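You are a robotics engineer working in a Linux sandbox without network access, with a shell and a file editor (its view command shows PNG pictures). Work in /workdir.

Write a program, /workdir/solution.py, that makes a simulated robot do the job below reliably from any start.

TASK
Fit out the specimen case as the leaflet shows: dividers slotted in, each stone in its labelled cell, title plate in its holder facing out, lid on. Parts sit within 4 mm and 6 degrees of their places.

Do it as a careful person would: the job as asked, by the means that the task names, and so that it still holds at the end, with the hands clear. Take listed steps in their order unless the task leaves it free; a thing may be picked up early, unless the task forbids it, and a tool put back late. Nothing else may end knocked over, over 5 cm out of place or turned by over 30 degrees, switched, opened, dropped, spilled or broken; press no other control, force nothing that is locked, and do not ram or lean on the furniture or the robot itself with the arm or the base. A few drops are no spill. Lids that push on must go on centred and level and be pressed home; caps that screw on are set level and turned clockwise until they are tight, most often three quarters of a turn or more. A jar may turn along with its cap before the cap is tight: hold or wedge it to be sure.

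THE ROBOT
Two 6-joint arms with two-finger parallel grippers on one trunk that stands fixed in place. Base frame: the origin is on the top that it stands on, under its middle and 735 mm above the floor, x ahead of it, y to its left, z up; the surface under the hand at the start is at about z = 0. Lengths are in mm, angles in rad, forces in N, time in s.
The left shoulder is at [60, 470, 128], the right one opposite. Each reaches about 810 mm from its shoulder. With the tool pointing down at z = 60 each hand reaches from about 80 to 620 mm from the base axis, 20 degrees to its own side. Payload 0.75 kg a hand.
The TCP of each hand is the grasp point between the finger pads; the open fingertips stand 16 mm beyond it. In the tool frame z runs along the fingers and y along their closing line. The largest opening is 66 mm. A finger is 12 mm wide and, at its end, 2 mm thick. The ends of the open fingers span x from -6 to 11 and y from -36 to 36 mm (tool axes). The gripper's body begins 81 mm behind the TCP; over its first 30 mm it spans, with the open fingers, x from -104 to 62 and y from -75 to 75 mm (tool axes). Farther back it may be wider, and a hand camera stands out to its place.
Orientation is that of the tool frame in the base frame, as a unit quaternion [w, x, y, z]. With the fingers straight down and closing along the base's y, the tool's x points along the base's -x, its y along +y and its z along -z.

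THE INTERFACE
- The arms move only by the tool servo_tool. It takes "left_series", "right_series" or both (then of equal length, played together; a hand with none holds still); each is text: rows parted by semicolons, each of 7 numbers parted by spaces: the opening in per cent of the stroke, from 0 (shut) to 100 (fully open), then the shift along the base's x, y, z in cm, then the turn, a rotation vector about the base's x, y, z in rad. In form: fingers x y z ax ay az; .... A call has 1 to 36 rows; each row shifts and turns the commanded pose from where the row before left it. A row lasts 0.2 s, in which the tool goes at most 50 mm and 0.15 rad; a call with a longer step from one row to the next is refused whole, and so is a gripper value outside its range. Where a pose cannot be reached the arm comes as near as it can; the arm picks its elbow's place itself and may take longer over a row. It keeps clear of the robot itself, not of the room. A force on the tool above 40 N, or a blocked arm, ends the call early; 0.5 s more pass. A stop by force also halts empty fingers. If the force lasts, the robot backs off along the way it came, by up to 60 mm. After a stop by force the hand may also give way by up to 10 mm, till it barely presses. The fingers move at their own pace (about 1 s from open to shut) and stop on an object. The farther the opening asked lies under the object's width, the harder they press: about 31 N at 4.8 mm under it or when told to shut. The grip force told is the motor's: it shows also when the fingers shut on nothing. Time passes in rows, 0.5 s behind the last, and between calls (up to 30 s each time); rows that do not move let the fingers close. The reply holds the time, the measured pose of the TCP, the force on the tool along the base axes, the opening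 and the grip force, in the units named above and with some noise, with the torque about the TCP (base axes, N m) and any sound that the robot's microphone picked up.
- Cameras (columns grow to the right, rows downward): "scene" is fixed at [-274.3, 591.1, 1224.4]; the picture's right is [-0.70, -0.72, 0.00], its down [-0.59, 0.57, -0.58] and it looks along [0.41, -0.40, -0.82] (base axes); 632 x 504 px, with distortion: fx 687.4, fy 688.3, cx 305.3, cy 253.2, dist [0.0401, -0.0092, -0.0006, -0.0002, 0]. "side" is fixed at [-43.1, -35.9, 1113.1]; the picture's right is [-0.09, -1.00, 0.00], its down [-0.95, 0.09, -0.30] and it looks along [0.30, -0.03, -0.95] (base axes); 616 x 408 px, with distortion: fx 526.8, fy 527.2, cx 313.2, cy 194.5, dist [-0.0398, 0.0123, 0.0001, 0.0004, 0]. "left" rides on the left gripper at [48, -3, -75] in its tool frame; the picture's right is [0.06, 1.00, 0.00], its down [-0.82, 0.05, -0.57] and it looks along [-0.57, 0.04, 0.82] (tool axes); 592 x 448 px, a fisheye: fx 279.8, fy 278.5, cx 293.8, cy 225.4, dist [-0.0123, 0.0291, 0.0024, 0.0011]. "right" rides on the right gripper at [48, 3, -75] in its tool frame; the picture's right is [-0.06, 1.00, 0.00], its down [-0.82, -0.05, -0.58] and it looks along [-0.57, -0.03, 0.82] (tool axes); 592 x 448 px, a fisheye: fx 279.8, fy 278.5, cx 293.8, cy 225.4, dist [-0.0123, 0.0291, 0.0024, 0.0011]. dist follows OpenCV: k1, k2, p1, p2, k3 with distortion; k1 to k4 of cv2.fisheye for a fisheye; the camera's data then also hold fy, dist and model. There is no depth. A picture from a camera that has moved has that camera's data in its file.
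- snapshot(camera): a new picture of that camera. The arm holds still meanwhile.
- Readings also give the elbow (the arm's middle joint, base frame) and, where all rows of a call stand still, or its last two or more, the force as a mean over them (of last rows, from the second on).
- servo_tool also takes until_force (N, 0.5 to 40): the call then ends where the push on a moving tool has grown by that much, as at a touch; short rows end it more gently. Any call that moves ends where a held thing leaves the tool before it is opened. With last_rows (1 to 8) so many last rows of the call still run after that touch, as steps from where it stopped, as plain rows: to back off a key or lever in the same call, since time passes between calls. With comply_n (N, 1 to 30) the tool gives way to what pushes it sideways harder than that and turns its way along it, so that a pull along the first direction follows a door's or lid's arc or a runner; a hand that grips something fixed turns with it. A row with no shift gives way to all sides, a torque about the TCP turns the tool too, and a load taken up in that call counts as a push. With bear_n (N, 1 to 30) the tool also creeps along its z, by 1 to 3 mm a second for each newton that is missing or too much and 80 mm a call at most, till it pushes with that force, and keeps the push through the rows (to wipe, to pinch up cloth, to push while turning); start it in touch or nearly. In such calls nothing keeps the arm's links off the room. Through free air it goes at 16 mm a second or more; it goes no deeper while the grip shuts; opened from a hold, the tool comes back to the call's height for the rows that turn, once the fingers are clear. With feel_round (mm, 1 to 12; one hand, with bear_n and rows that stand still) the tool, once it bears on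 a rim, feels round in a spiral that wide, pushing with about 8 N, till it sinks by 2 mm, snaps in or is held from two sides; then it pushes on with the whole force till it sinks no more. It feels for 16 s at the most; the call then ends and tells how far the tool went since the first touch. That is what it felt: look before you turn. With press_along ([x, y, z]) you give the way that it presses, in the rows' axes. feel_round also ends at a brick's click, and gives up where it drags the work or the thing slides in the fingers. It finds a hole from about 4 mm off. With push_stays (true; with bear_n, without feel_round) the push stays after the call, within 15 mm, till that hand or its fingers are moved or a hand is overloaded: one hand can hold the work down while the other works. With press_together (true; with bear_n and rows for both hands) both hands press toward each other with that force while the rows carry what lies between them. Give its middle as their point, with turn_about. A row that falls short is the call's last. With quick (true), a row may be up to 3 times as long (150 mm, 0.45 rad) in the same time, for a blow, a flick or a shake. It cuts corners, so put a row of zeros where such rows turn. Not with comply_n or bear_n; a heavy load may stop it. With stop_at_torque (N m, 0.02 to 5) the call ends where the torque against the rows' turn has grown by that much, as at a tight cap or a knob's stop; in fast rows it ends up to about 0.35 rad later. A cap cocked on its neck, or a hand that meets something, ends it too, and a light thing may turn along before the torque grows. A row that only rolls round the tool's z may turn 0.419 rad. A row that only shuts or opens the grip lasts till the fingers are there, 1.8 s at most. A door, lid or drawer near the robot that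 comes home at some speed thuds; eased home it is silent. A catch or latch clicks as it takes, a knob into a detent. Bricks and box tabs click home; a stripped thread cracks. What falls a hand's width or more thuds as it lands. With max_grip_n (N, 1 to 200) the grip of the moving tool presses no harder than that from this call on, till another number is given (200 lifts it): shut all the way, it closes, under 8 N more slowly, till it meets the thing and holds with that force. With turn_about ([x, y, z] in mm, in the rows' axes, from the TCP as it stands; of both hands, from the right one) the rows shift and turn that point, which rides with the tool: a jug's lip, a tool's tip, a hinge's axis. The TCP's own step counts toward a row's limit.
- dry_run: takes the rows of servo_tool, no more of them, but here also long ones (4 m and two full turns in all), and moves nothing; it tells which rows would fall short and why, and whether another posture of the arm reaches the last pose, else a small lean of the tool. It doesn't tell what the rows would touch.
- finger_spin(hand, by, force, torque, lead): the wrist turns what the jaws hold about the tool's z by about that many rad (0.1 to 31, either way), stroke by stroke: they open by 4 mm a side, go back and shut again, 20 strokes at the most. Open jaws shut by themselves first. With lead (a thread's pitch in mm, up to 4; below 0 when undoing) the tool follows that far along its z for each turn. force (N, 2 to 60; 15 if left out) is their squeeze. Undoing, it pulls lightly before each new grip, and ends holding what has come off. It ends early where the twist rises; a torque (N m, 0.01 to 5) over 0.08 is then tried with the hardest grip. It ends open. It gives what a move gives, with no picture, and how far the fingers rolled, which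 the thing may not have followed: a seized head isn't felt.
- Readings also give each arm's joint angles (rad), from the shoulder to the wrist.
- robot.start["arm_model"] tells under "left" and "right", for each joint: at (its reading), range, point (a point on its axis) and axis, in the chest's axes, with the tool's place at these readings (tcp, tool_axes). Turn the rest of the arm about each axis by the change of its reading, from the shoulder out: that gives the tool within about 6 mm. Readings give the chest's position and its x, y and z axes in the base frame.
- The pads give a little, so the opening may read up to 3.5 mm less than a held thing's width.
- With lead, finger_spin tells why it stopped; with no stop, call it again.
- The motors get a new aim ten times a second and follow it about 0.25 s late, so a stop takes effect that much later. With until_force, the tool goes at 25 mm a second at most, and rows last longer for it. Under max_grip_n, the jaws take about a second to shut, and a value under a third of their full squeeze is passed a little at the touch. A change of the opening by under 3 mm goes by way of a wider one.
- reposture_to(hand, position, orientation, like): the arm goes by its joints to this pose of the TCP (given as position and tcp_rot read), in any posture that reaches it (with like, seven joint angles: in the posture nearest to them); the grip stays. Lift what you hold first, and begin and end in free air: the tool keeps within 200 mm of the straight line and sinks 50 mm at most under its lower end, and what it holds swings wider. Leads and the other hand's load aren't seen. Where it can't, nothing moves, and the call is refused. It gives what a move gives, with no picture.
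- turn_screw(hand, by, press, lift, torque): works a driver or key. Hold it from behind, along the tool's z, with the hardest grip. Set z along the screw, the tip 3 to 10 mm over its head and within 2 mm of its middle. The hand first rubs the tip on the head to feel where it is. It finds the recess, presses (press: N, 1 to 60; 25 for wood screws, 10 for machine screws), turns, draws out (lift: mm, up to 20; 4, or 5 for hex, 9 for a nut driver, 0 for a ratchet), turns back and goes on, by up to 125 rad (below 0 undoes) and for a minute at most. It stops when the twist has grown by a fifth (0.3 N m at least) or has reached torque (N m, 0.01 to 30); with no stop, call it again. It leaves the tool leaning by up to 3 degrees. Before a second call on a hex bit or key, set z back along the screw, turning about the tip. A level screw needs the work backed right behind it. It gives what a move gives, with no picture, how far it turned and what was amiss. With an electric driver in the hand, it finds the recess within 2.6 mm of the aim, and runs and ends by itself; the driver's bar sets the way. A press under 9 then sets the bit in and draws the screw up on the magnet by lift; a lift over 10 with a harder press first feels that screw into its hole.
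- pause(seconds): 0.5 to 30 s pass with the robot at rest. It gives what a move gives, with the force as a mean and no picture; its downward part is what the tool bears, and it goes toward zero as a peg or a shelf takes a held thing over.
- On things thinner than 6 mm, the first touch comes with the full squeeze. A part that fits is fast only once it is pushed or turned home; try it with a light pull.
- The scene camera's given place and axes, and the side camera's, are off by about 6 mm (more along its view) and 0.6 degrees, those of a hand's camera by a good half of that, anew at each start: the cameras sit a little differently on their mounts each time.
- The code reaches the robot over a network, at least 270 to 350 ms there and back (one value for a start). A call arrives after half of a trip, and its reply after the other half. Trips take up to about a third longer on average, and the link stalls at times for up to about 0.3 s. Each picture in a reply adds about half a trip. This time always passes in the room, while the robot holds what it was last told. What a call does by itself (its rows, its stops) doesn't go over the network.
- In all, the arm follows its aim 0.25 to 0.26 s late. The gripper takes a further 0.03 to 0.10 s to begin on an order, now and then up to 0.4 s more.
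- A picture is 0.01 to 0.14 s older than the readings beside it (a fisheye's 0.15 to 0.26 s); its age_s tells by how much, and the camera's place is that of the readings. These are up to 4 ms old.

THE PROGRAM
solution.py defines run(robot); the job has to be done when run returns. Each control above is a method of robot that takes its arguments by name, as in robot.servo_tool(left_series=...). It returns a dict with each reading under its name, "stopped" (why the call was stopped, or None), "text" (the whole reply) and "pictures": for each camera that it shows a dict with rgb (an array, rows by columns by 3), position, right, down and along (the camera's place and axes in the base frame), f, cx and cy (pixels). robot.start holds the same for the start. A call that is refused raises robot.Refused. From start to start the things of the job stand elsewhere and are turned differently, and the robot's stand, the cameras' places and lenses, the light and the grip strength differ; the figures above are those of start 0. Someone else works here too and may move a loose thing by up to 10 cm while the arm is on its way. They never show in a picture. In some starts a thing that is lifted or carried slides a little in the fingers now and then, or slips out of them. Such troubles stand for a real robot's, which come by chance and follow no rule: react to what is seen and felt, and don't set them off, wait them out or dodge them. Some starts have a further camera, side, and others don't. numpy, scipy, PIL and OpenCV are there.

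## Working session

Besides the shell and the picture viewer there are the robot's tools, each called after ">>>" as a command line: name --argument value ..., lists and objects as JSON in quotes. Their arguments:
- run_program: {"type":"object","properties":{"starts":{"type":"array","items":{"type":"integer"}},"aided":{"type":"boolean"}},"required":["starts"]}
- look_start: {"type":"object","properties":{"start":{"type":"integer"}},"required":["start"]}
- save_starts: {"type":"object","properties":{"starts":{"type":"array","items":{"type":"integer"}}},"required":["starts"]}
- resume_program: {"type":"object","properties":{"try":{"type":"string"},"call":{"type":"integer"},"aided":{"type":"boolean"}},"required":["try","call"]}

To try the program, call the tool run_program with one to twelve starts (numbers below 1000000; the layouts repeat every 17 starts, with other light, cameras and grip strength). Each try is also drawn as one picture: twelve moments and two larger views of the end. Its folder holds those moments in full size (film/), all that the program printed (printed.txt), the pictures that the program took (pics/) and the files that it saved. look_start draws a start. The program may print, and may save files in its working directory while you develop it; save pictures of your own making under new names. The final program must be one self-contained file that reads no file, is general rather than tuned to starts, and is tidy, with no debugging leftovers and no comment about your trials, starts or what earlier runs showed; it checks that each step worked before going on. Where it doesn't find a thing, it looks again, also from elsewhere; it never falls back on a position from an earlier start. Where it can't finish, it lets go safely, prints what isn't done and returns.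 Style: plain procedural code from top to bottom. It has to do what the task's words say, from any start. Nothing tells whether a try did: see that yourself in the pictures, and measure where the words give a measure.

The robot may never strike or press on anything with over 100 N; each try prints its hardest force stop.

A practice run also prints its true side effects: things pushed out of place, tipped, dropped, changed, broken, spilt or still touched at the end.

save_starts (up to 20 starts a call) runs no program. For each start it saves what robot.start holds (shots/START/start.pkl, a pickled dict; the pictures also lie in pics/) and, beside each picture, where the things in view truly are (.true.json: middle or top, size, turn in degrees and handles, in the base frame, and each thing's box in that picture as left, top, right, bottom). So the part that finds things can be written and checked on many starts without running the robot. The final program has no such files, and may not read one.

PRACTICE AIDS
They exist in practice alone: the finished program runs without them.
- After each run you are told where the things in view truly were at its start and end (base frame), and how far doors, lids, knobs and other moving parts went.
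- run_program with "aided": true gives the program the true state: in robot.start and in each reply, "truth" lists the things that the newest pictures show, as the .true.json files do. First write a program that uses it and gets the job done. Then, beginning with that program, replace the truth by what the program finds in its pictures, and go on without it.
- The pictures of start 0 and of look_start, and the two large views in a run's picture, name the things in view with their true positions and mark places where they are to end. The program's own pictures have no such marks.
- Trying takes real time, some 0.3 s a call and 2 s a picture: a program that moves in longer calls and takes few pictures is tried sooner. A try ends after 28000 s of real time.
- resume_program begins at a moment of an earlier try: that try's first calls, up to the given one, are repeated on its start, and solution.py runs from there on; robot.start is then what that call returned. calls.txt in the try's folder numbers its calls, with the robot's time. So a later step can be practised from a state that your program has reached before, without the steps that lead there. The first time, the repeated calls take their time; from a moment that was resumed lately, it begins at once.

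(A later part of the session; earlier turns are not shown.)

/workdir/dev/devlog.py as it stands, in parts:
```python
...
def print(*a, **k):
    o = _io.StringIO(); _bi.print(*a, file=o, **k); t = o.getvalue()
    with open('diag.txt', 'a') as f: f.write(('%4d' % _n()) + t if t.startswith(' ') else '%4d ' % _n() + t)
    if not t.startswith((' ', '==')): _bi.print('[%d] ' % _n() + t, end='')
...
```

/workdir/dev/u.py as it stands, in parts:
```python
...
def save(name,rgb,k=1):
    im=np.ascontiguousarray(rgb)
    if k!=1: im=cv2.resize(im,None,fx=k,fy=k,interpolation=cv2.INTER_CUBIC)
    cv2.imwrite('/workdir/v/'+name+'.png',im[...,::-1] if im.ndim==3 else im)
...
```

View /workdir/v/a.png

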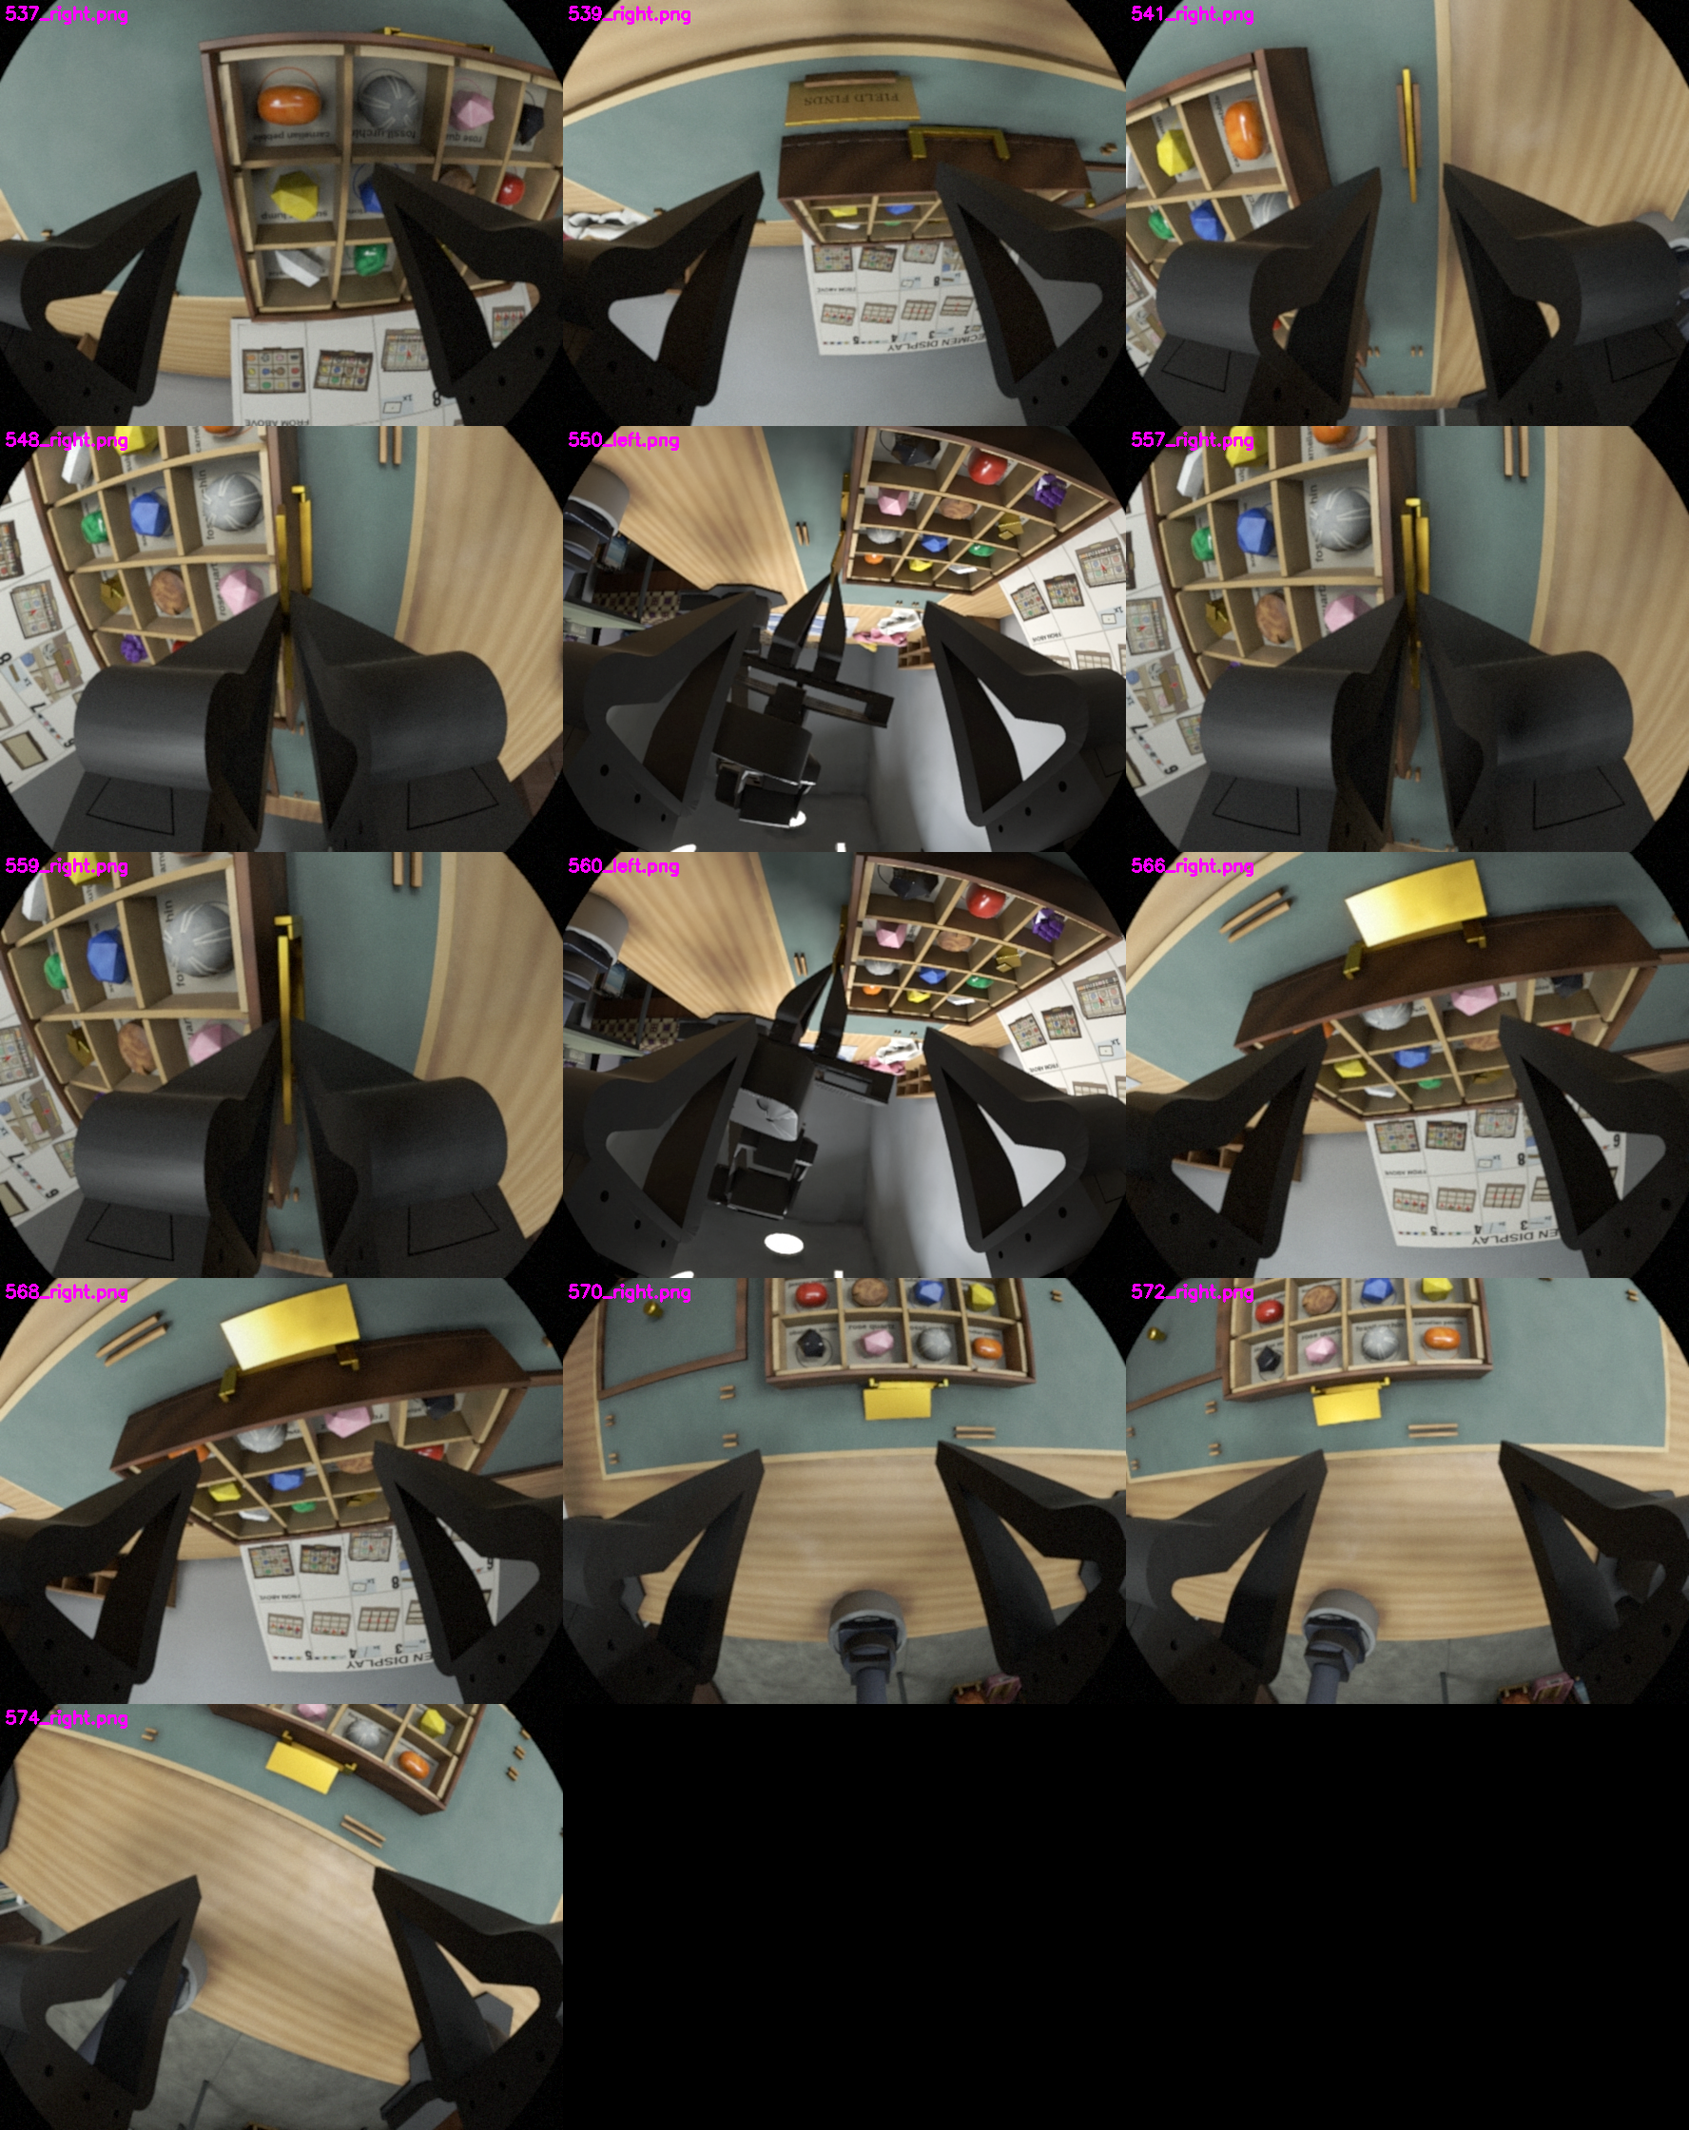

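```bash
cd /workdir/dev; cat > z1.py <<'E'
import cv2,numpy as np,u,sys
d='/workdir/runs/027_start229/pics/'
ims=[]
for f,(x,y,w,h) in (('548_right',(250,50,100,250)),('557_right',(250,60,100,250)),('559_right',(250,50,100,250)),('550_left',(250,20,80,200)),('560_left',(250,20,80,200))):
    im=cv2.imread(d+f+'.png')[...,::-1][y:y+h,x:x+w];im=np.uint8(255*(im/255.)**.6)
    ims.append(cv2.resize(im,(400,1000),interpolation=cv2.INTER_CUBIC))
u.save('a',np.hstack(ims))
E
python z1.py; cat ../parts/45_shapes.py ../parts/50_fit.py; cat ../parts/60_calibrate.py
```

```text
# --------------------------------------------------------------------------
# The shapes of the job's things
# --------------------------------------------------------------------------

def edges(*corners, closed=False, piece=12, ink=False):
    """Pieces (middle, half vector, printed or not) of the line through some corners."""
    corners = np.array(corners, float)
    pieces = []
    for start, end in zip(corners, np.roll(corners, -1, axis=0) if closed else corners[1:]):
        count = max(1, round(length(end - start) / piece))
        pieces += [np.r_[start + (end - start) * (index + 0.5) / count,
                         (end - start) * 0.42 / count, ink] for index in range(count)]
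    return np.array(pieces)


def rectangle(half_x, half_y, z, **options):
    return edges((half_x, half_y, z), (-half_x, half_y, z), (-half_x, -half_y, z),
                 (half_x, -half_y, z), closed=True, **options)


def circle(x, y, z, radius, count=14, **options):
    angles = np.arange(count) * 2 * np.pi / count
    radius /= np.cos(np.pi / count) ** 0.7
    return edges(*np.c_[x + radius * np.cos(angles), y + radius * np.sin(angles), 0 * angles + z],
                 closed=True, piece=99, **options)


def make_shape(boxes, *edge_lists, screens=None):
    """A shape: boxes to keep off, boxes that block the view, and edges that show in pictures."""
    boxes = np.reshape(boxes, (-1, 6))
    return {'boxes': boxes, 'screens': boxes if screens is None else np.reshape(screens, (-1, 6)),
            'edges': np.vstack([np.zeros((0, 7)), *edge_lists])}


# The outline of the open fingers as a hand's camera sees it, in the tool frame.
FINGERS = make_shape([(0, 0, -200, 1, 1, 1)], *[line for s in (-1, 1) for line in (
    edges((6.7, 33 * s, 16), (0.2, 33 * s, 16), piece=2.2),
    edges((-1.9, 33 * s, 14), (-6.5, 33 * s, -14), piece=6),
    edges((8.9, 35 * s, 14), (13.2, 45 * s, -8), piece=5))])

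# The case's frame lies on the middle of its card, x away from the plate holder.
CARD_HEIGHT, LINER_HEIGHT, RIM_HEIGHT, PITCH = 19.4, 33.6, 41.6, 62.0
CELLS = grid((PITCH, 0, -PITCH), np.array([1.5, 0.5, -0.5, -1.5]) * PITCH, [0])
RING_OFFSET, RING_RADIUS = -3.1, 18.6
# How much each cell's ring darkens the card in red, green and blue.
RING_INKS = np.array([(6, 8, 4), (3, 4, 9), (7, 4, 6), (1, 1, 1), (3, 6.5, 7), (4, 6, 7),
                      (7, 6, 3), (0, 0.5, 9), (1, 1, 1), (1, 9, 4), (1, 1, 1), (1, 5, 9)])
CASE_WALLS = [wall for s in (-1, 1) for wall in (
    box((96 * s, 102 * s), (-133, 133), (-10, RIM_HEIGHT)),
    box((-102, 102), (127 * s, 133 * s), (-10, RIM_HEIGHT)),
    box((91 * s, 96 * s), (-127, 127), (0, LINER_HEIGHT)),
    box((-96, 96), (122 * s, 127 * s), (0, LINER_HEIGHT)))]
HOLDER_POSTS = [post for s in (-1, 1) for post in (
    box((-109.3, -107.3), (29.5 * s, 39.5 * s), (-8, 17.5)),
    box((-109.3, -102), (36.3 * s, 39.5 * s), (-8, 17.5)))]
RINGS = make_shape(CASE_WALLS, *[circle(*cell, RING_RADIUS, ink=True) for cell in CELLS])
CASE = make_shape(
    [*CASE_WALLS, box((-96, 96), (-127, 127), (-10, 0)),
     box((-109.3, -102), (-39.5, 39.5), (-8, 17.5))],
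    *[circle(*cell + (RING_OFFSET, 0, 0), RING_RADIUS, ink=True) for cell in CELLS],
    rectangle(102, 133, RIM_HEIGHT), rectangle(91, 122, LINER_HEIGHT),
    rectangle(91, 122, 0, piece=24), rectangle(102, 133, -10, piece=24),
    screens=CASE_WALLS + HOLDER_POSTS)

# The lid's frame lies on the middle of its top.
LID_BARS = [bar for s in (-1, 1) for bar in (box((83.7 * s, 95.5 * s), (-126.3, 126.3), (-8, 0)),
                                             box((-95.5, 95.5), (114.3 * s, 126.3 * s), (-8, 0)))]
KNOB = box((-7, 7), (-7, 7), (0, 21.5))
LID = make_shape([box((-95.5, 95.5), (-126.3, 126.3), (-8, 0)), KNOB],
                 rectangle(95.5, 126.3, 0), rectangle(83.7, 114.3, 0),
                 rectangle(95.5, 126.3, -8, piece=24), circle(0, 0, 21.5, 9.2, count=12),
                 screens=LID_BARS)


def slab(half_length, half_width, half_height, notches=(), notched_edge=1):
    """A strip that stands along x round its middle, notched from its upper or lower edge."""
    x, z = half_length, half_height
    lines = [edges((end, -half_width, level), (end, half_width, level))
             for end in (-x, x) for level in (-z, z)]
    for y in (-half_width, half_width):
        outline = [(x, y, -z), (-x, y, -z), (-x, y, z)]
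        for place in notches:
            left, right = place - 2.2, place + 2.2
            outline += [(left, y, z), (left, y, 0), (right, y, 0), (right, y, z)]
        corners = np.array(outline + [(x, y, z)]) * (1, 1, notched_edge)
        lines.append(edges(*corners, closed=True, piece=10))
    return make_shape([(0, 0, 0, x, half_width, z)], *lines)


LONG_DIVIDER = slab(126.5, 2, 13, (-PITCH, 0, PITCH))
SHORT_DIVIDER = slab(95.5, 2, 13, (-PITCH / 2, PITCH / 2), -1)
PLATE = slab(35, 1.5, 15.5)

# The quartz crystal is a six-sided prism with a point; these are its four upper edges.
CRYSTAL_EDGES = (11.5, 0), (5.75, 10), (-5.75, 10), (-11.5, 0)
CRYSTAL = make_shape(
    [(-7, 0, 0, 14.5, 5.75, 10)], edges(*[(-21.5, y, z) for y, z in CRYSTAL_EDGES], piece=4),
    *[edges((-21.5, y, z), (7, y, z), (21.5, 0, 0), piece=5) for y, z in CRYSTAL_EDGES])

MAT_BORDER = [bar for s in (-1, 1) for bar in (
    box((151.7 * s, 159.5 * s), (-440, 440), (-MAT_TOP, 0)),
    box((-159.5, 159.5), (428 * s, 440 * s), (-MAT_TOP, 0)))]
MAT = make_shape([box((-159.5, 159.5), (-440, 440), (-MAT_TOP, 0))],
                 rectangle(159.5, 440, 0, piece=24), rectangle(151.7, 428, 0, piece=24),
                 screens=MAT_BORDER)
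# The shelf beyond the mat's far right corner, in the frame of the mat.
SHELF = make_shape([box((294, 420), (-462, -900), (-MAT_TOP, 135))])
# The leaflet's frame lies on the middle of its lower edge; it leans back along x.
LEAFLET = make_shape(
    [box((0.46 * z, 190), (-213, 213), (z, z + 20)) for z in range(0, 280, 20)],
    edges((129, 210.7, 276), (0, 210.7, 1), (0, -210.7, 1), (129, -210.7, 276), piece=16),
    screens=[box((0.47 * z + 24, 150), (-205, 205), (z, z + 40)) for z in range(0, 240, 40)])


# --------------------------------------------------------------------------
# Fitting a thing's edges to pictures
# --------------------------------------------------------------------------

def trace(shot, shape, pose, spread, skip):
    """Search across each visible edge piece of a shape for edges in the picture.

    Gives, for each piece, the offsets (pixels) and weights of the edges found, and how a
    small change of the pose, in units of spread, moves the piece across itself.
    """
    camera = camera_pose(shot)
    to_camera, eye = inverse(camera) @ pose, camera[:3, 3]
    pieces = shape['edges']
    spots = pieces[:, None, :3] + np.linspace(-1, 1, 7)[:, None] * pieces[:, None, 3:6]
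    pixels = project(shot, apply(to_camera, spots))
    tangent = pixels[:, -1] - pixels[:, 0]
    seen = sample(open_view(shot), pixels, cv2.INTER_NEAREST).all(axis=1) & (length(tangent) > 2)
    for end in (0, -1):
        seen[seen] = ~(hidden(eye, apply(pose, spots[seen, end]), skip)
                       | behind(apply(inverse(pose), eye), spots[seen, end], shape['screens'], 0.3))
    if not seen.any():
        return None
    pieces, pixels, tangent = pieces[seen], pixels[seen], tangent[seen]
    normal = tangent[:, ::-1] * [1, -1] / length(tangent)[:, None]
    moved = [project(shot, apply(to_camera @ to_pose(nudge), pieces[:, :3]))
             for nudge in np.diag(spread) / 100]
    rates = ((np.array(moved) - pixels[:, 3]) * normal).sum(axis=2).T * 100

    reach = int(np.clip(2.5 * np.percentile(length(rates), 90), 3, 45)) + 4
    offsets = np.arange(-reach, reach + 0.1, 0.5)
    band = pixels[:, :, None] + normal[:, None, None] * offsets[:, None]
    band = band.reshape(-1, len(offsets), 2)
    colours = sample(shot['rgb'].astype(np.float32), band, cv2.INTER_CUBIC)
    colours = colours.reshape(len(pieces), 7, -1, 3).mean(axis=1)
    smooth = cv2.GaussianBlur(colours, (7, 1), 1.1)
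    level = cv2.blur(colours.mean(axis=2), (17, 1)) + 12
    step = length(np.roll(smooth, 1, axis=1) - np.roll(smooth, -1, axis=1))
    before, after = np.roll(smooth, 5, axis=1), np.roll(smooth, -5, axis=1)
    line = np.maximum(length(before + after - 2 * smooth) - length(before - after), 0) / 2
    ink = pieces[:, 6:] > 0
    strength = np.where(ink, length(before + after - 2 * smooth), step) / level
    low, high = np.roll(strength, 1, axis=1), np.roll(strength, -1, axis=1)
    peak = (strength > low) & (strength >= high) & (np.abs(offsets) < reach - 2.5)
    peak &= sample(open_view(shot), band[3::7], cv2.INTER_NEAREST) > 0
    place = offsets + 0.25 * (low - high) / np.minimum(low + high - 2 * strength, -1e-6)
    contrast = np.where(ink, line / level, strength) * peak
    best = np.argsort(-contrast, axis=1)[:, :8]
    contrast = np.take_along_axis(contrast, best, axis=1)
    return {'points': pieces[:, :3], 'pixels': pixels[:, 3], 'normal': normal, 'rates': rates,
            'offsets': np.take_along_axis(place * peak, best, axis=1),
            'weights': contrast ** 2 / (contrast ** 2 + 0.06 ** 2)}


def agreement(offsets, weights, predicted, blur):
    """How well each piece lies on a picture edge, and that edge's offset."""
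    match = weights * np.exp(-0.5 * np.minimum((offsets - predicted[..., None]) / blur, 9) ** 2)
    nearest = match.argmax(axis=-1)[..., None]
    return (np.take_along_axis(match, nearest, axis=-1)[..., 0],
            np.take_along_axis(np.broadcast_to(offsets, match.shape), nearest, axis=-1)[..., 0])


def best_change(rates, offsets, weights, done, tries):
    """The change of pose, in units of its spread, that lays the most pieces on edges."""
    guesses = np.zeros((1, 6))
    if tries:
        places = np.arange(-50, 50.1, 0.5)
        table = agreement(offsets[:, None], weights[:, None], places, 1.5)[0]
        table -= cv2.blur(table, (41, 1))
        random = np.random.default_rng(0)
        for scatter in (1.0, 0.3):
            guesses = np.repeat(guesses, tries // len(guesses), axis=0)
            guesses = guesses + scatter * random.normal(size=guesses.shape)
            columns = np.clip(np.rint(guesses @ rates.T * 2).astype(int) + 100, 0, 200)
            score = table[np.arange(len(rates)), columns].sum(axis=1)
            guesses = guesses[np.argsort(-score)[:16]]
        guesses = np.vstack([guesses, np.zeros(6)])
    for blur in (2, 1.5, 1.2, 1, 0.8, 0.8, 0.8) if tries else (1, 0.8, 0.7, 0.6, 0.6):
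        match, target = agreement(offsets, weights, guesses @ rates.T, blur)
        normal = np.einsum('gn,ni,nj->gij', match / blur ** 2, rates, rates) + np.eye(6)
        pull = (match * target / blur ** 2) @ rates - done
        guesses = np.linalg.solve(normal, pull[..., None])[..., 0]
    score = agreement(offsets, weights, guesses @ rates.T, 0.8)[0].sum(axis=1)
    return guesses[np.argmax(score - 0.5 * length(guesses + done) ** 2)]


def fit(shape, pose, shots, spread, skip=(), tries=2400):
    """Lay a shape on the pictures, starting from a pose that is off by about spread.

    The spread is in the shape's axes (3 in mm, 3 in degrees). Gives the pose and a quality
    (0 to 1) that is high if the pictures confirm many edges, in every part of the shape.
    """
    spread = np.r_[spread[:3], np.radians(spread[3:])] + 1e-4
    done = np.zeros(6)
    for scale, tries in ((1, tries), (0.3, tries // 4), (0.05, 0)):
        traces = [found for shot in shots
                  if (found := trace(shot, shape, pose, spread * scale, skip))]
        if not traces:
            return pose, 0.0
        points, rates, offsets, weights = (np.vstack([found[key] for found in traces])
                                           for key in ('points', 'rates', 'offsets', 'weights'))
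        scale = scale if tries else 1
        rates = rates if tries else rates / 0.05
        change = best_change(rates, offsets, weights, done * scale, tries)
        pose = pose @ to_pose(change * scale * spread)
        done += change * scale
    match = agreement(offsets, weights, rates @ change, 0.9)[0]
    part = (3 * points[:, 0] / (np.abs(shape['edges'][:, 0]).max() + 0.1) + 3).astype(int)
    shares = (np.bincount(part, match) + 6 * match.mean()) / (np.bincount(part) + 6)
    return pose, (2 * match.mean() + shares.min()) / 3 * match.sum() / (match.sum() + 3)


# --------------------------------------------------------------------------
# Finding the case's card, and learning the arms' errors from its rings
# --------------------------------------------------------------------------

def search_rings(shot, frame, size, angles):
    """Score and pose of the best match of the card's twelve rings round a frame."""
    image, valid = plan_view(shot, frame, size, 1.0)
    image = np.log(cv2.GaussianBlur(image, (0, 0), 0.7) + 10)
    ink = cv2.morphologyEx(image, cv2.MORPH_BLACKHAT, np.ones((5, 5)))
    ink *= (valid / np.maximum(1, ink.max(axis=2) / 0.2))[..., None]
    ink = cv2.resize(ink, None, fx=0.5, fy=0.5, interpolation=cv2.INTER_AREA)
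    rows, columns = ink.shape[:2]
    away = np.hypot(*np.mgrid[-14:15, -14:15]) * 2
    margin, best = 75, (0.0, frame)
    for scale in np.arange(0.88, 1.14, 0.04):
        ring = np.exp(-0.5 * ((away - RING_RADIUS * scale) / 1.5) ** 2)
        disc = 1.0 * (away < (RING_RADIUS + 5) * scale)
        rings = np.maximum(cv2.filter2D(ink, -1, ring / ring.sum() - disc / disc.sum()), 1e-6)
        likeness = (rings / length(rings)[..., None]) @ (RING_INKS.T / length(RING_INKS))
        maps = np.float32(np.sqrt(length(rings))[..., None] * np.exp(15 * (likeness - 1)))
        maps = cv2.blur(cv2.dilate(maps, np.ones((3, 3))), (3, 3))
        maps = [np.pad(layer, margin) for layer in cv2.split(maps)]
        for angle in angles:
            steps = np.rint(apply(turn('z', angle), CELLS) * scale / 2).astype(int) + margin
            total = sum(layer[y:y + rows, x:x + columns] for layer, (x, y, _) in zip(maps, steps))
            _, score, _, (column, row) = cv2.minMaxLoc(total)
            if score > best[0]:
                pose = frame @ shift(2 * column + 1 - size[0] / 2, 2 * row + 1 - size[1] / 2)
                eye = camera_pose(shot)[:3, 3]
                pose[:3, 3] = eye + (pose[:3, 3] - eye) / scale
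                best = score, pose @ turn('z', angle)
    return best


def sighting(shot, shape, pose, spread):
    """A shape's pose before the camera, and the weights that go with that measurement; or None."""
    pose, quality = fit(shape, pose, [shot], spread, skip=things)
    if quality < 0.48:
        return None
    found = trace(shot, shape, pose, np.full(6, 1e-4), things)
    match = agreement(found['offsets'], found['weights'], np.zeros(len(found['rates'])), 0.6)[0]
    good = match > 0.4
    view = inverse(camera_pose(shot)) @ pose
    points = apply(view, found['points'][good])
    moved = np.array([project(shot, apply(to_pose(nudge), points)) for nudge in np.eye(6) * 1e-4])
    rates = ((moved - project(shot, points)) * found['normal'][good]).sum(axis=2) * 1e4
    unsteady = np.repeat([0.25, 0.0008], 3) * (0.3 if shape is FINGERS else 1)
    variance = 0.2 * inverse(rates @ rates.T + 1e-6 * np.eye(6)) + np.diag(unsteady ** 2)
    return {'shot': shot, 'shape': shape, 'view': view,
            'weights': np.linalg.cholesky(inverse(variance)).T}


def sight_rings(shot, card):
    pose = search_rings(shot, card, (320, 380), np.radians(np.arange(-9, 10, 3)))[1]
    return sighting(shot, RINGS, pose, (3, 3, 5, 3, 3, 1.5))


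def sight_fingers(shots):
    """The open fingers, which stay put in one hand's pictures, tell how its camera is mounted."""
    blend = np.uint8(np.percentile([shot['rgb'] for shot in shots], 70, axis=0))
    shot = shots[0] | {'rgb': blend, 'open': np.ones(blend.shape[:2], np.uint8)}
    tool, spread = tool_pose(shot['hand'], shot['joints']), (3, 3, 4, 0.3, 0.3, 0.3)
    fits = [fit(FINGERS, tool @ shift(z=depth), [shot], spread, things) for depth in (-8, 0, 8)]
    pose = max(fits, key=lambda found: found[1])[0]
    return sighting(shot, FINGERS, pose, np.multiply(spread, 0.5))


def solve_errors(sightings, card):
    """The arms' errors and the card's pose that explain the sightings, and those which fit."""
    def unpack(unknowns):
        errors = {hand: unknowns[18 * index:18 * index + 18] * ERROR_SIZE
                  for index, hand in enumerate(HANDS)}
        return errors, card @ shift(*unknowns[36:38] * 30) @ turn('z', unknowns[38] * 0.1)

    def misses(unknowns):
        errors, pose = unpack(unknowns)
        rows = []
        for seen in sightings:
            shot, own = seen['shot'], errors[seen['shot']['hand']]
            place = pose if seen['shape'] is RINGS else tool_pose(shot['hand'], shot['joints'], own)
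            miss = inverse(seen['view'] @ inverse(place) @ camera_pose(shot, own))
            rows.append(seen['weights'] @ np.r_[miss[:3, 3], cv2.Rodrigues(miss[:3, :3])[0][:, 0]])
        return np.array(rows)

    def softened(unknowns, scale):
        rows = misses(unknowns)
        size = length(rows)[:, None] / scale + 1e-6
        return np.r_[(rows * np.sqrt(np.log1p(size ** 2)) / size).ravel(), unknowns]

    unknowns = np.zeros(39)
    for scale in (100, 20, 5):
        unknowns = least_squares(softened, unknowns, args=[scale], max_nfev=6).x
    fits = (length(misses(unknowns)) < 6) & (np.abs(unknowns[:36]).max() < 5)
    return *unpack(unknowns), list(itertools.compress(sightings, fits))


def varied_views(hand, card, count):
    """Joint angles, as unlike each other as can be, from which the card is in view."""
    choices = grid(np.radians(range(0, 360, 15)), np.radians(range(-10, 45, 10)))
    target = card[:3, 3] + (0, 25 * SIDE[hand], 0)
    joints = joints_for(hand, np.vstack([view_pose(hand, target, *choices.T, distance)
                                         for distance in (200, 270)]))
    joints = joints[joint_margin(joints) > 0.08]
    joints = joints[clearance(hand, joints, floor=MAT_TOP + 30, other_arm=False) > 45]
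    chosen = [arms[hand]['joints']]
    for _ in range(min(count, len(joints))):
        apart = length((joints[:, None] - np.array(chosen)) * [2, 2, 1.5, 1.5, 1.5, 0.5])
        chosen.append(joints[apart.min(axis=1).argmax()])
    return sorted(chosen[1:], key=lambda angles: angles[5])


# Places for the camera in a look over the table: x, distance from the middle, bearing inward.
SURVEY = ((340, 40, -90), (260, 320, -90), (100, 80, 0), (100, 240, 0), (500, 320, -60),
          (460, 360, 0), (380, 200, 90), (260, 560, 90), (420, 560, 90), (620, 480, 150))


def survey(hand, height):
    """Pictures of a hand's half of the table, taken from this height."""
    rest(OTHER[hand])
    arms[hand]['opening'] = FULL_OPENING
    shots = []
    for x, y, bearing in SURVEY:
        eye = x, y * SIDE[hand], height
        joints = joints_for(hand, view_pose(hand, eye, -np.radians(bearing) * SIDE[hand], 0.1, 0))
        if joint_margin(joints) > 0 and clearance(hand, joints, other_arm=False)[0] > 20:
            travel(hand, joints)
            shots.append(photograph(hand))
    return shots


def find_card(shots):
    """The card's rough pose, and the pictures that look down on its part of the table."""
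    table = shift(400, 0, CARD_HEIGHT)
    points = plan_points(table, (300, 400), 10)
    facing = sorted(shots, key=lambda shot: -nearness(shot, points)[
        plan_view(shot, table, (300, 400), 10)[1]].sum())[:4]
    card = max((search_rings(shot, table, (600, 700), np.radians(range(-180, 180, 4)))
                for shot in facing), key=lambda found: found[0])[1]
    card[2, 3] = CARD_HEIGHT
    return card, facing


def learn_errors(shots, card):
    """Learn the arms' errors from pictures of the card. Gives the card's pose, if all adds up."""
    sightings = [sight_rings(shot, card) for shot in shots]
    sightings += [sight_fingers([shot for shot in shots if shot['hand'] == hand]) for hand in HANDS]
    sightings = list(filter(None, sightings))
    errors, card, fitting = solve_errors(sightings, card)
    hands = [seen['shot']['hand'] for seen in fitting]
    print('   calibration', len(sightings), [hands.count(hand) for hand in HANDS], sum(seen['shape'] is FINGERS for seen in fitting))
    if len(sightings) - len(fitting) > 2 or min(map(hands.count, HANDS)) < 6:
        return None
    for hand in HANDS:
        arms[hand]['errors'] = errors[hand]
    return card


def calibrate():
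    """Look over the table, then at the card. Gives both sets of pictures and the card's pose."""
    for height in (320, 300, 340):
        shots = [shot for hand in HANDS for shot in survey(hand, height)]
        card, card_shots = find_card(shots)
        for hand in HANDS:
            rest(OTHER[hand])
            for joints in varied_views(hand, card, 8):
                travel(hand, joints)
                card_shots.append(photograph(hand))
        if (card := learn_errors(card_shots, card)) is not None:
            for shot in shots + card_shots:
                shot.pop('open', None)
            return shots, card_shots[4:], card
    raise Trouble('the rings on the card of the case were not seen well enough')
```

View /workdir/v/a.png

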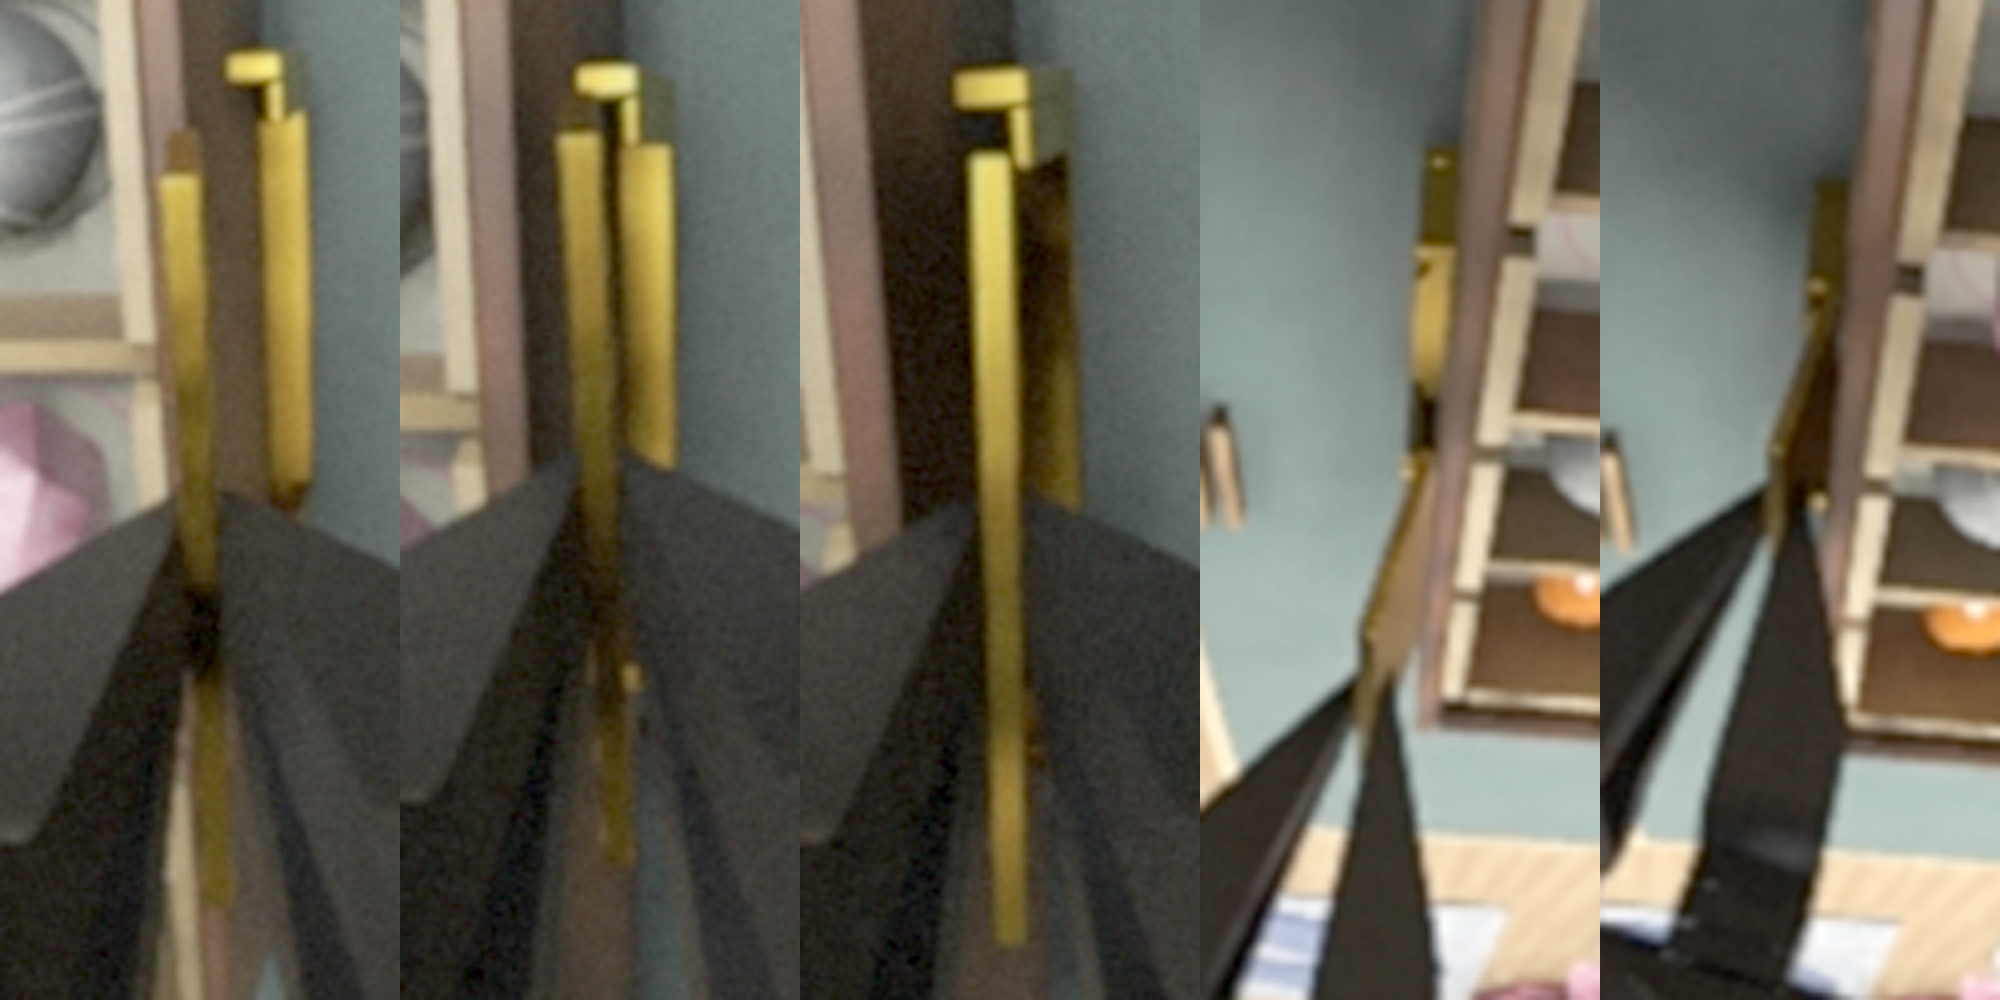

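```bash
cd /workdir; cat parts/40_pictures.py; cat runs/027_start229/pics/559_right.json; cat dev/w6.py | head -50; cat > solution.py <<'E'
import numpy as np
def run(robot):
    s = robot.start
    for k, v in s.items():
        if k.startswith('right') or k in ('stopped', 'clock'):
            print(k, v)
    for cam in ('right', 'scene', 'left'):
        robot.snapshot(camera=cam)
E
```

```text
# --------------------------------------------------------------------------
# Pictures from the hand cameras
# --------------------------------------------------------------------------

# The angle from the tool's axis at which the fingers leave the picture free.
BEST_SIGHT = np.radians(12)


def camera_pose(shot, errors=None):
    """Where the camera truly was when it took a picture."""
    hand = shot['hand']
    errors = arms[hand]['errors'] if errors is None else errors
    tool = shot['correction'] @ tool_pose(hand, shot['joints'], errors)
    return tool @ to_pose(errors[12:]) @ CAMERA_MOUNT[hand]


def project(shot, points):
    """Pixels of points given in the camera's frame."""
    radius = np.hypot(points[..., 0], points[..., 1]) + 1e-9
    angle = np.minimum(np.arctan2(radius, points[..., 2]), 1.5)
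    scale = angle * np.polyval(np.r_[shot['dist'][::-1], 1], angle ** 2) / radius
    return points[..., :2] * scale[..., None] * shot['focal'] + shot['centre']


def sample(image, pixels, interpolation=cv2.INTER_LINEAR):
    pixels = pixels.astype(np.float32)
    return cv2.remap(image, pixels[..., 0], pixels[..., 1], interpolation)


def photograph(hand):
    picture = session['robot'].snapshot(camera=hand)['pictures'][hand]
    return {'hand': hand, 'joints': arms[hand]['joints'], 'rgb': np.array(picture['rgb']),
            'focal': np.array([picture['f'], picture['fy']]), 'dist': np.array(picture['dist']),
            'centre': np.array([picture['cx'], picture['cy']]), 'correction': np.eye(4),
            'arms': {name: (arm['joints'], arm['width']) for name, arm in arms.items()}}


def cover(mask, shot, points, border):
    """Clear the pixels of a mask that lie within the outline of some points of the room."""
    points = apply(inverse(camera_pose(shot)), points)
    if (ahead := points[:, 2] > 0).any():
        outline = cv2.convexHull(np.int32(project(shot, points[ahead])))
        cv2.fillConvexPoly(mask, outline, 0)
        cv2.polylines(mask, [outline], True, 0, border)


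def open_view(shot):
    """Mask of the pixels in which the robot is not in its own way."""
    if 'open' in shot:
        return shot['open']
    mask = shot['open'] = np.zeros(shot['rgb'].shape[:2], np.uint8)
    cv2.circle(mask, np.int32(shot['centre']).tolist(), int(1.1 * shot['focal'][0]), 1, -1)
    cv2.rectangle(mask, (0, 0), (mask.shape[1] - 1, mask.shape[0] - 1), 0, 4)
    for hand, (joints, width) in shot['arms'].items():
        tool = tool_pose(hand, joints)
        for side in (-1, 1):
            finger = apply(tool, finger_points(width, side))
            for first in range(0, len(finger) - 6, 6):
                cover(mask, shot, finger[first:first + 12], 5)
            carriage = grid((-35, 30), side * (width / 2 + np.array([8, 36])), (-50, -74))
            cover(mask, shot, apply(tool, carriage), 5)
        middles, radii = arm_balls(hand, joints, hand_balls(width))
        count = 12 if hand == shot['hand'] else len(radii)
        depths = apply(inverse(camera_pose(shot)), middles[0])[:, 2]
        for middle, radius, depth in zip(middles[0, -count:], radii[-count:], depths[-count:]):
            if 0 < radius < 2 * depth:
                cover(mask, shot, middle + CORNERS * radius * 0.63, 1)
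    return mask


def without(shot, names):
    """The picture with these things painted over."""
    keep = np.ones(shot['rgb'].shape[:2], np.float32)
    for thing in (things[name] for name in names):
        for part in thing['shape']['screens']:
            along = np.eye(3)[part[3:].argmax()] * part[3:].max()
            for share in np.linspace(-7 / 8, 7 / 8, 8):
                piece = part[:3] + share * along + CORNERS * (part[3:] - 7 / 8 * along)
                cover(keep, shot, apply(thing['pose'], piece), 6)
    fill = (cv2.GaussianBlur(shot['rgb'] * keep[..., None], (0, 0), 10)
            / (cv2.GaussianBlur(keep, (0, 0), 10)[..., None] + 1e-4))
    share = np.minimum(2 * cv2.GaussianBlur(1 - keep, (0, 0), 2), 1)[..., None]
    return shot | {'rgb': np.uint8(shot['rgb'] * (1 - share) + fill * share)}


def plan_points(frame, size, scale):
    """Points in rows (along y) and columns (along x) that tile a rectangle round a frame."""
    x, y = np.meshgrid(*[(np.arange(round(side / scale)) + 0.5) * scale - side / 2
                         for side in size])
    return apply(frame, np.dstack([x, y, 0 * x]))


def plan_view(shot, frame, size, scale):
    """The picture as it falls on a rectangle in the frame's xy plane, and where it is valid."""
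    columns, rows = (round(side / scale) for side in size)
    coarse = 4 if columns % 4 == rows % 4 == 0 and columns > 200 else 1
    pixels = project(shot, plan_points(inverse(camera_pose(shot)) @ frame, size, scale * coarse))
    pixels = cv2.resize(np.float32(pixels), (columns, rows))
    valid = sample(open_view(shot), pixels, cv2.INTER_NEAREST) > 0
    return sample(shot['rgb'], pixels).astype(np.float32), valid


def behind(eye, points, boxes, shrink):
    """Which points are hidden from the eye by one of the boxes."""
    rays = (points - eye)[:, None] + 1e-9
    half = np.maximum(boxes[:, 3:] - shrink, 0.1)
    one, two = (boxes[:, :3] - half - eye) / rays, (boxes[:, :3] + half - eye) / rays
    enter, leave = np.minimum(one, two).max(axis=-1), np.maximum(one, two).min(axis=-1)
    return ((enter < leave) & (enter < 1) & (leave > 0)).any(axis=1)


def hidden(eye, points, skip=()):
    """Which points of the room a known thing hides from the eye."""
    blocked = behind(eye, points, FIXTURES, 0)
    for name, thing in things.items():
        if name not in skip and name not in doubted:
            back = inverse(thing['pose'])
            blocked |= behind(apply(back, eye), apply(back, points), thing['shape']['screens'], 0.3)
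    return blocked


def view_pose(hand, target, bearing, slant, distance):
    """The tool pose whose camera looks at the target along a bearing, slanted from the plumb."""
    sight = shift(*target) @ turn('z', bearing) @ turn('y', -np.asarray(slant))
    return (sight @ shift(z=distance) @ turn('y', BEST_SIGHT) @ POINTING_DOWN
            @ shift(*-CAMERA_MOUNT[hand][:3, 3]))


def behind_arm(hand, eye, points):
    """Which points an arm hides from the eye."""
    middles, radii = arm_balls(hand, arms[hand]['joints'], hand_balls(arms[hand]['width']))
    rays, middles = (points - eye)[:, None], middles[0] - eye
    along = np.clip((rays * middles).sum(axis=2) / length(rays) ** 2, 0, 1)
    return (length(along[..., None] * rays - middles) < radii + 5).any(axis=1)


def look(hand, points, eye, skip=()):
    """Photograph some points from as near to the wished place as the arm can safely get."""
    points, other = np.atleast_2d(points), OTHER[hand]
    target, busy = points.mean(axis=0), bool(arms[other]['held'])
    arms[hand]['opening'] = 0 if arms[hand]['held'] else FULL_OPENING
    choices = grid(np.radians(range(0, 360, 15)), np.radians(range(-10, 70, 10)))
    tools = np.vstack([view_pose(hand, target, *choices.T, length(eye - target) * factor)
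                       for factor in (1, 1.25, 1.6, 2)])
    joints = joints_for(hand, tools)
    reachable = joint_margin(joints) > 0.02
    joints, eyes = joints[reachable], (tools @ CAMERA_MOUNT[hand])[reachable, :3, 3]
    cost = length(eyes - eye) + 8 * np.abs(joints - arms[hand]['joints']).sum(axis=1)
    views = []
    for index in np.argsort(cost):
        if len(views) < 25 and clearance(hand, joints[index], other_arm=busy)[0] > 24:
            unseen = hidden(eyes[index], points, skip)
            unseen |= busy & behind_arm(other, eyes[index], points)
            views.append((cost[index] + 400 * unseen.mean(), index))
    for _, index in sorted(views)[:6]:
        if not busy and behind_arm(other, eyes[index], points).any():
            rest(other)
        if not busy or free_path(hand, joints[index]) is not None:
            travel(hand, joints[index])
            return photograph(hand)
    raise Trouble(f'the {hand} camera cannot get a view')


{"position": [259.5, -82.1, 142.7], "right": [-0.9494, 0.0705, -0.3061], "down": [-0.1121, 0.8342, 0.5399], "along": [0.2934, 0.5469, -0.7841], "f": 279.8, "cx": 293.8, "cy": 225.4, "fy": 278.5, "dist": [-0.0123, 0.0291, 0.0024, 0.0011], "model": "fisheye", "age_s": 0.18}"""plate seat picture of each try (4th last), turned upright"""
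import glob,sys,os,cv2,numpy as np,u
ims=[]
for d in sorted(glob.glob('/workdir/runs/%03d_start*'%int(sys.argv[1]))):
    fs=sorted((f for f in glob.glob(d+'/pics/*t.png')),key=lambda f:int(os.path.basename(f).split('_')[0]))
    f=fs[-4]
    im=cv2.imread(f)[...,::-1];im=np.uint8(255*(im/255.)**.6)[30:190,170:420][::-1,::-1]
    im=cv2.resize(im,None,fx=2.5,fy=2.5,interpolation=cv2.INTER_CUBIC)
    ims.append(cv2.putText(im,d.split('_')[-1]+' '+os.path.basename(f),(5,20),0,.6,(255,0,255),2))
u.save('a',u.grid(ims,3))
```

>>> resume_program --try "027_start221" --call 231

```text
start 221: the program ran to its end; ended at 652 s after 3 calls; force stops 0; side effects: sc pyrite is still touched; picture: runs/028_start221/film.png
truly, at the start (base frame, mm): specimen case middle [397.0, 0.0, 35.0], turned -90.0 degrees; short divider middle [520.0, -300.0, 22.0], turned -90.0 degrees; short divider middle [480.0, -300.0, 22.0], turned -90.0 degrees; short divider middle [440.0, -300.0, 22.0], turned -90.0 degrees; long divider middle [250.0, 295.0, 22.0], turned -90.0 degrees; long divider middle [305.0, 295.0, 22.0], turned -90.0 degrees; amethyst cluster middle [227.0, -268.0, 23.0], turned -27.0 degrees; pyrite cube middle [429.0, -516.0, 13.0], turned -108.0 degrees; malachite pebble middle [393.0, -181.0, 20.0], turned 89.0 degrees; quartz crystal middle [171.0, -3.0, 10.0], turned -169.0 degrees; jasper pebble middle [296.0, -396.0, 21.0], turned -148.0 degrees; fossil ammonite middle [242.0, -517.0, 8.0], turned -178.0 degrees; sodalite stone middle [378.0, -260.0, 22.0], turned -168.0 degrees; sulphur lump middle [235.0, 1.0, 22.0], turned -3.0 degrees; obsidian stone middle [130.0, -205.0, 11.0], turned -28.0 degrees; rose quartz middle [115.0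, -343.0, 13.0], turned 49.0 degrees
truly, at the end (base frame, mm): specimen case middle [397.0, 0.0, 35.0], turned -90.0 degrees; short divider middle [401.0, -62.0, 32.0], turned 0.0 degrees; short divider middle [401.0, 0.0, 32.0], turned 0.0 degrees; short divider middle [400.0, 62.0, 32.0], turned 0.0 degrees; long divider middle [432.0, 0.0, 32.0], turned 90.0 degrees; long divider middle [370.0, 0.0, 32.0], turned -90.0 degrees; amethyst cluster middle [461.0, 95.0, 33.0], turned 48.0 degrees; pyrite cube middle [467.0, 40.0, 37.0], turned 42.0 degrees; malachite pebble middle [393.0, -181.0, 20.0], turned 89.0 degrees; quartz crystal middle [171.0, -3.0, 10.0], turned -169.0 degrees; jasper pebble middle [296.0, -396.0, 21.0], turned -148.0 degrees; fossil ammonite middle [242.0, -517.0, 8.0], turned -178.0 degrees; sodalite stone middle [378.0, -260.0, 22.0], turned -168.0 degrees; sulphur lump middle [235.0, 1.0, 22.0], turned -3.0 degrees; obsidian stone middle [130.0, -205.0, 11.0], turned -28.0 degrees; rose quartz middle [115.0, -343.0, 13.0], turned 49.0 degrees
stopped None
clock 650.3
right_position [465.2, 33.7, 59.4]
right_tcp_rot [0.202, -0.378, 0.899, 0.09]
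right_wrist_force [0.9, 1.8, 3.9]
right_wrist_torque [0.17, -0.11, 0.07]
right_gripper_width 22.8
right_grip_force 33.3
right_joint angles [0.904, 0.845, 0.0, 0.871, -0.044, 0.981, 0.122]
right_elbow [223.1, -263.0, 283.0]
right joints allow a turn about the tool's z of [2.793, -3.142]
```

```bash
cd /workdir; ls -t runs | head -3; ls runs/$(ls -t runs | head -1)/pics | tail
```

```text
028_start221
027_start223
027_start225
276_right.json
276_right.png
277_scene.json
277_scene.png
278_left.json
278_left.png
```

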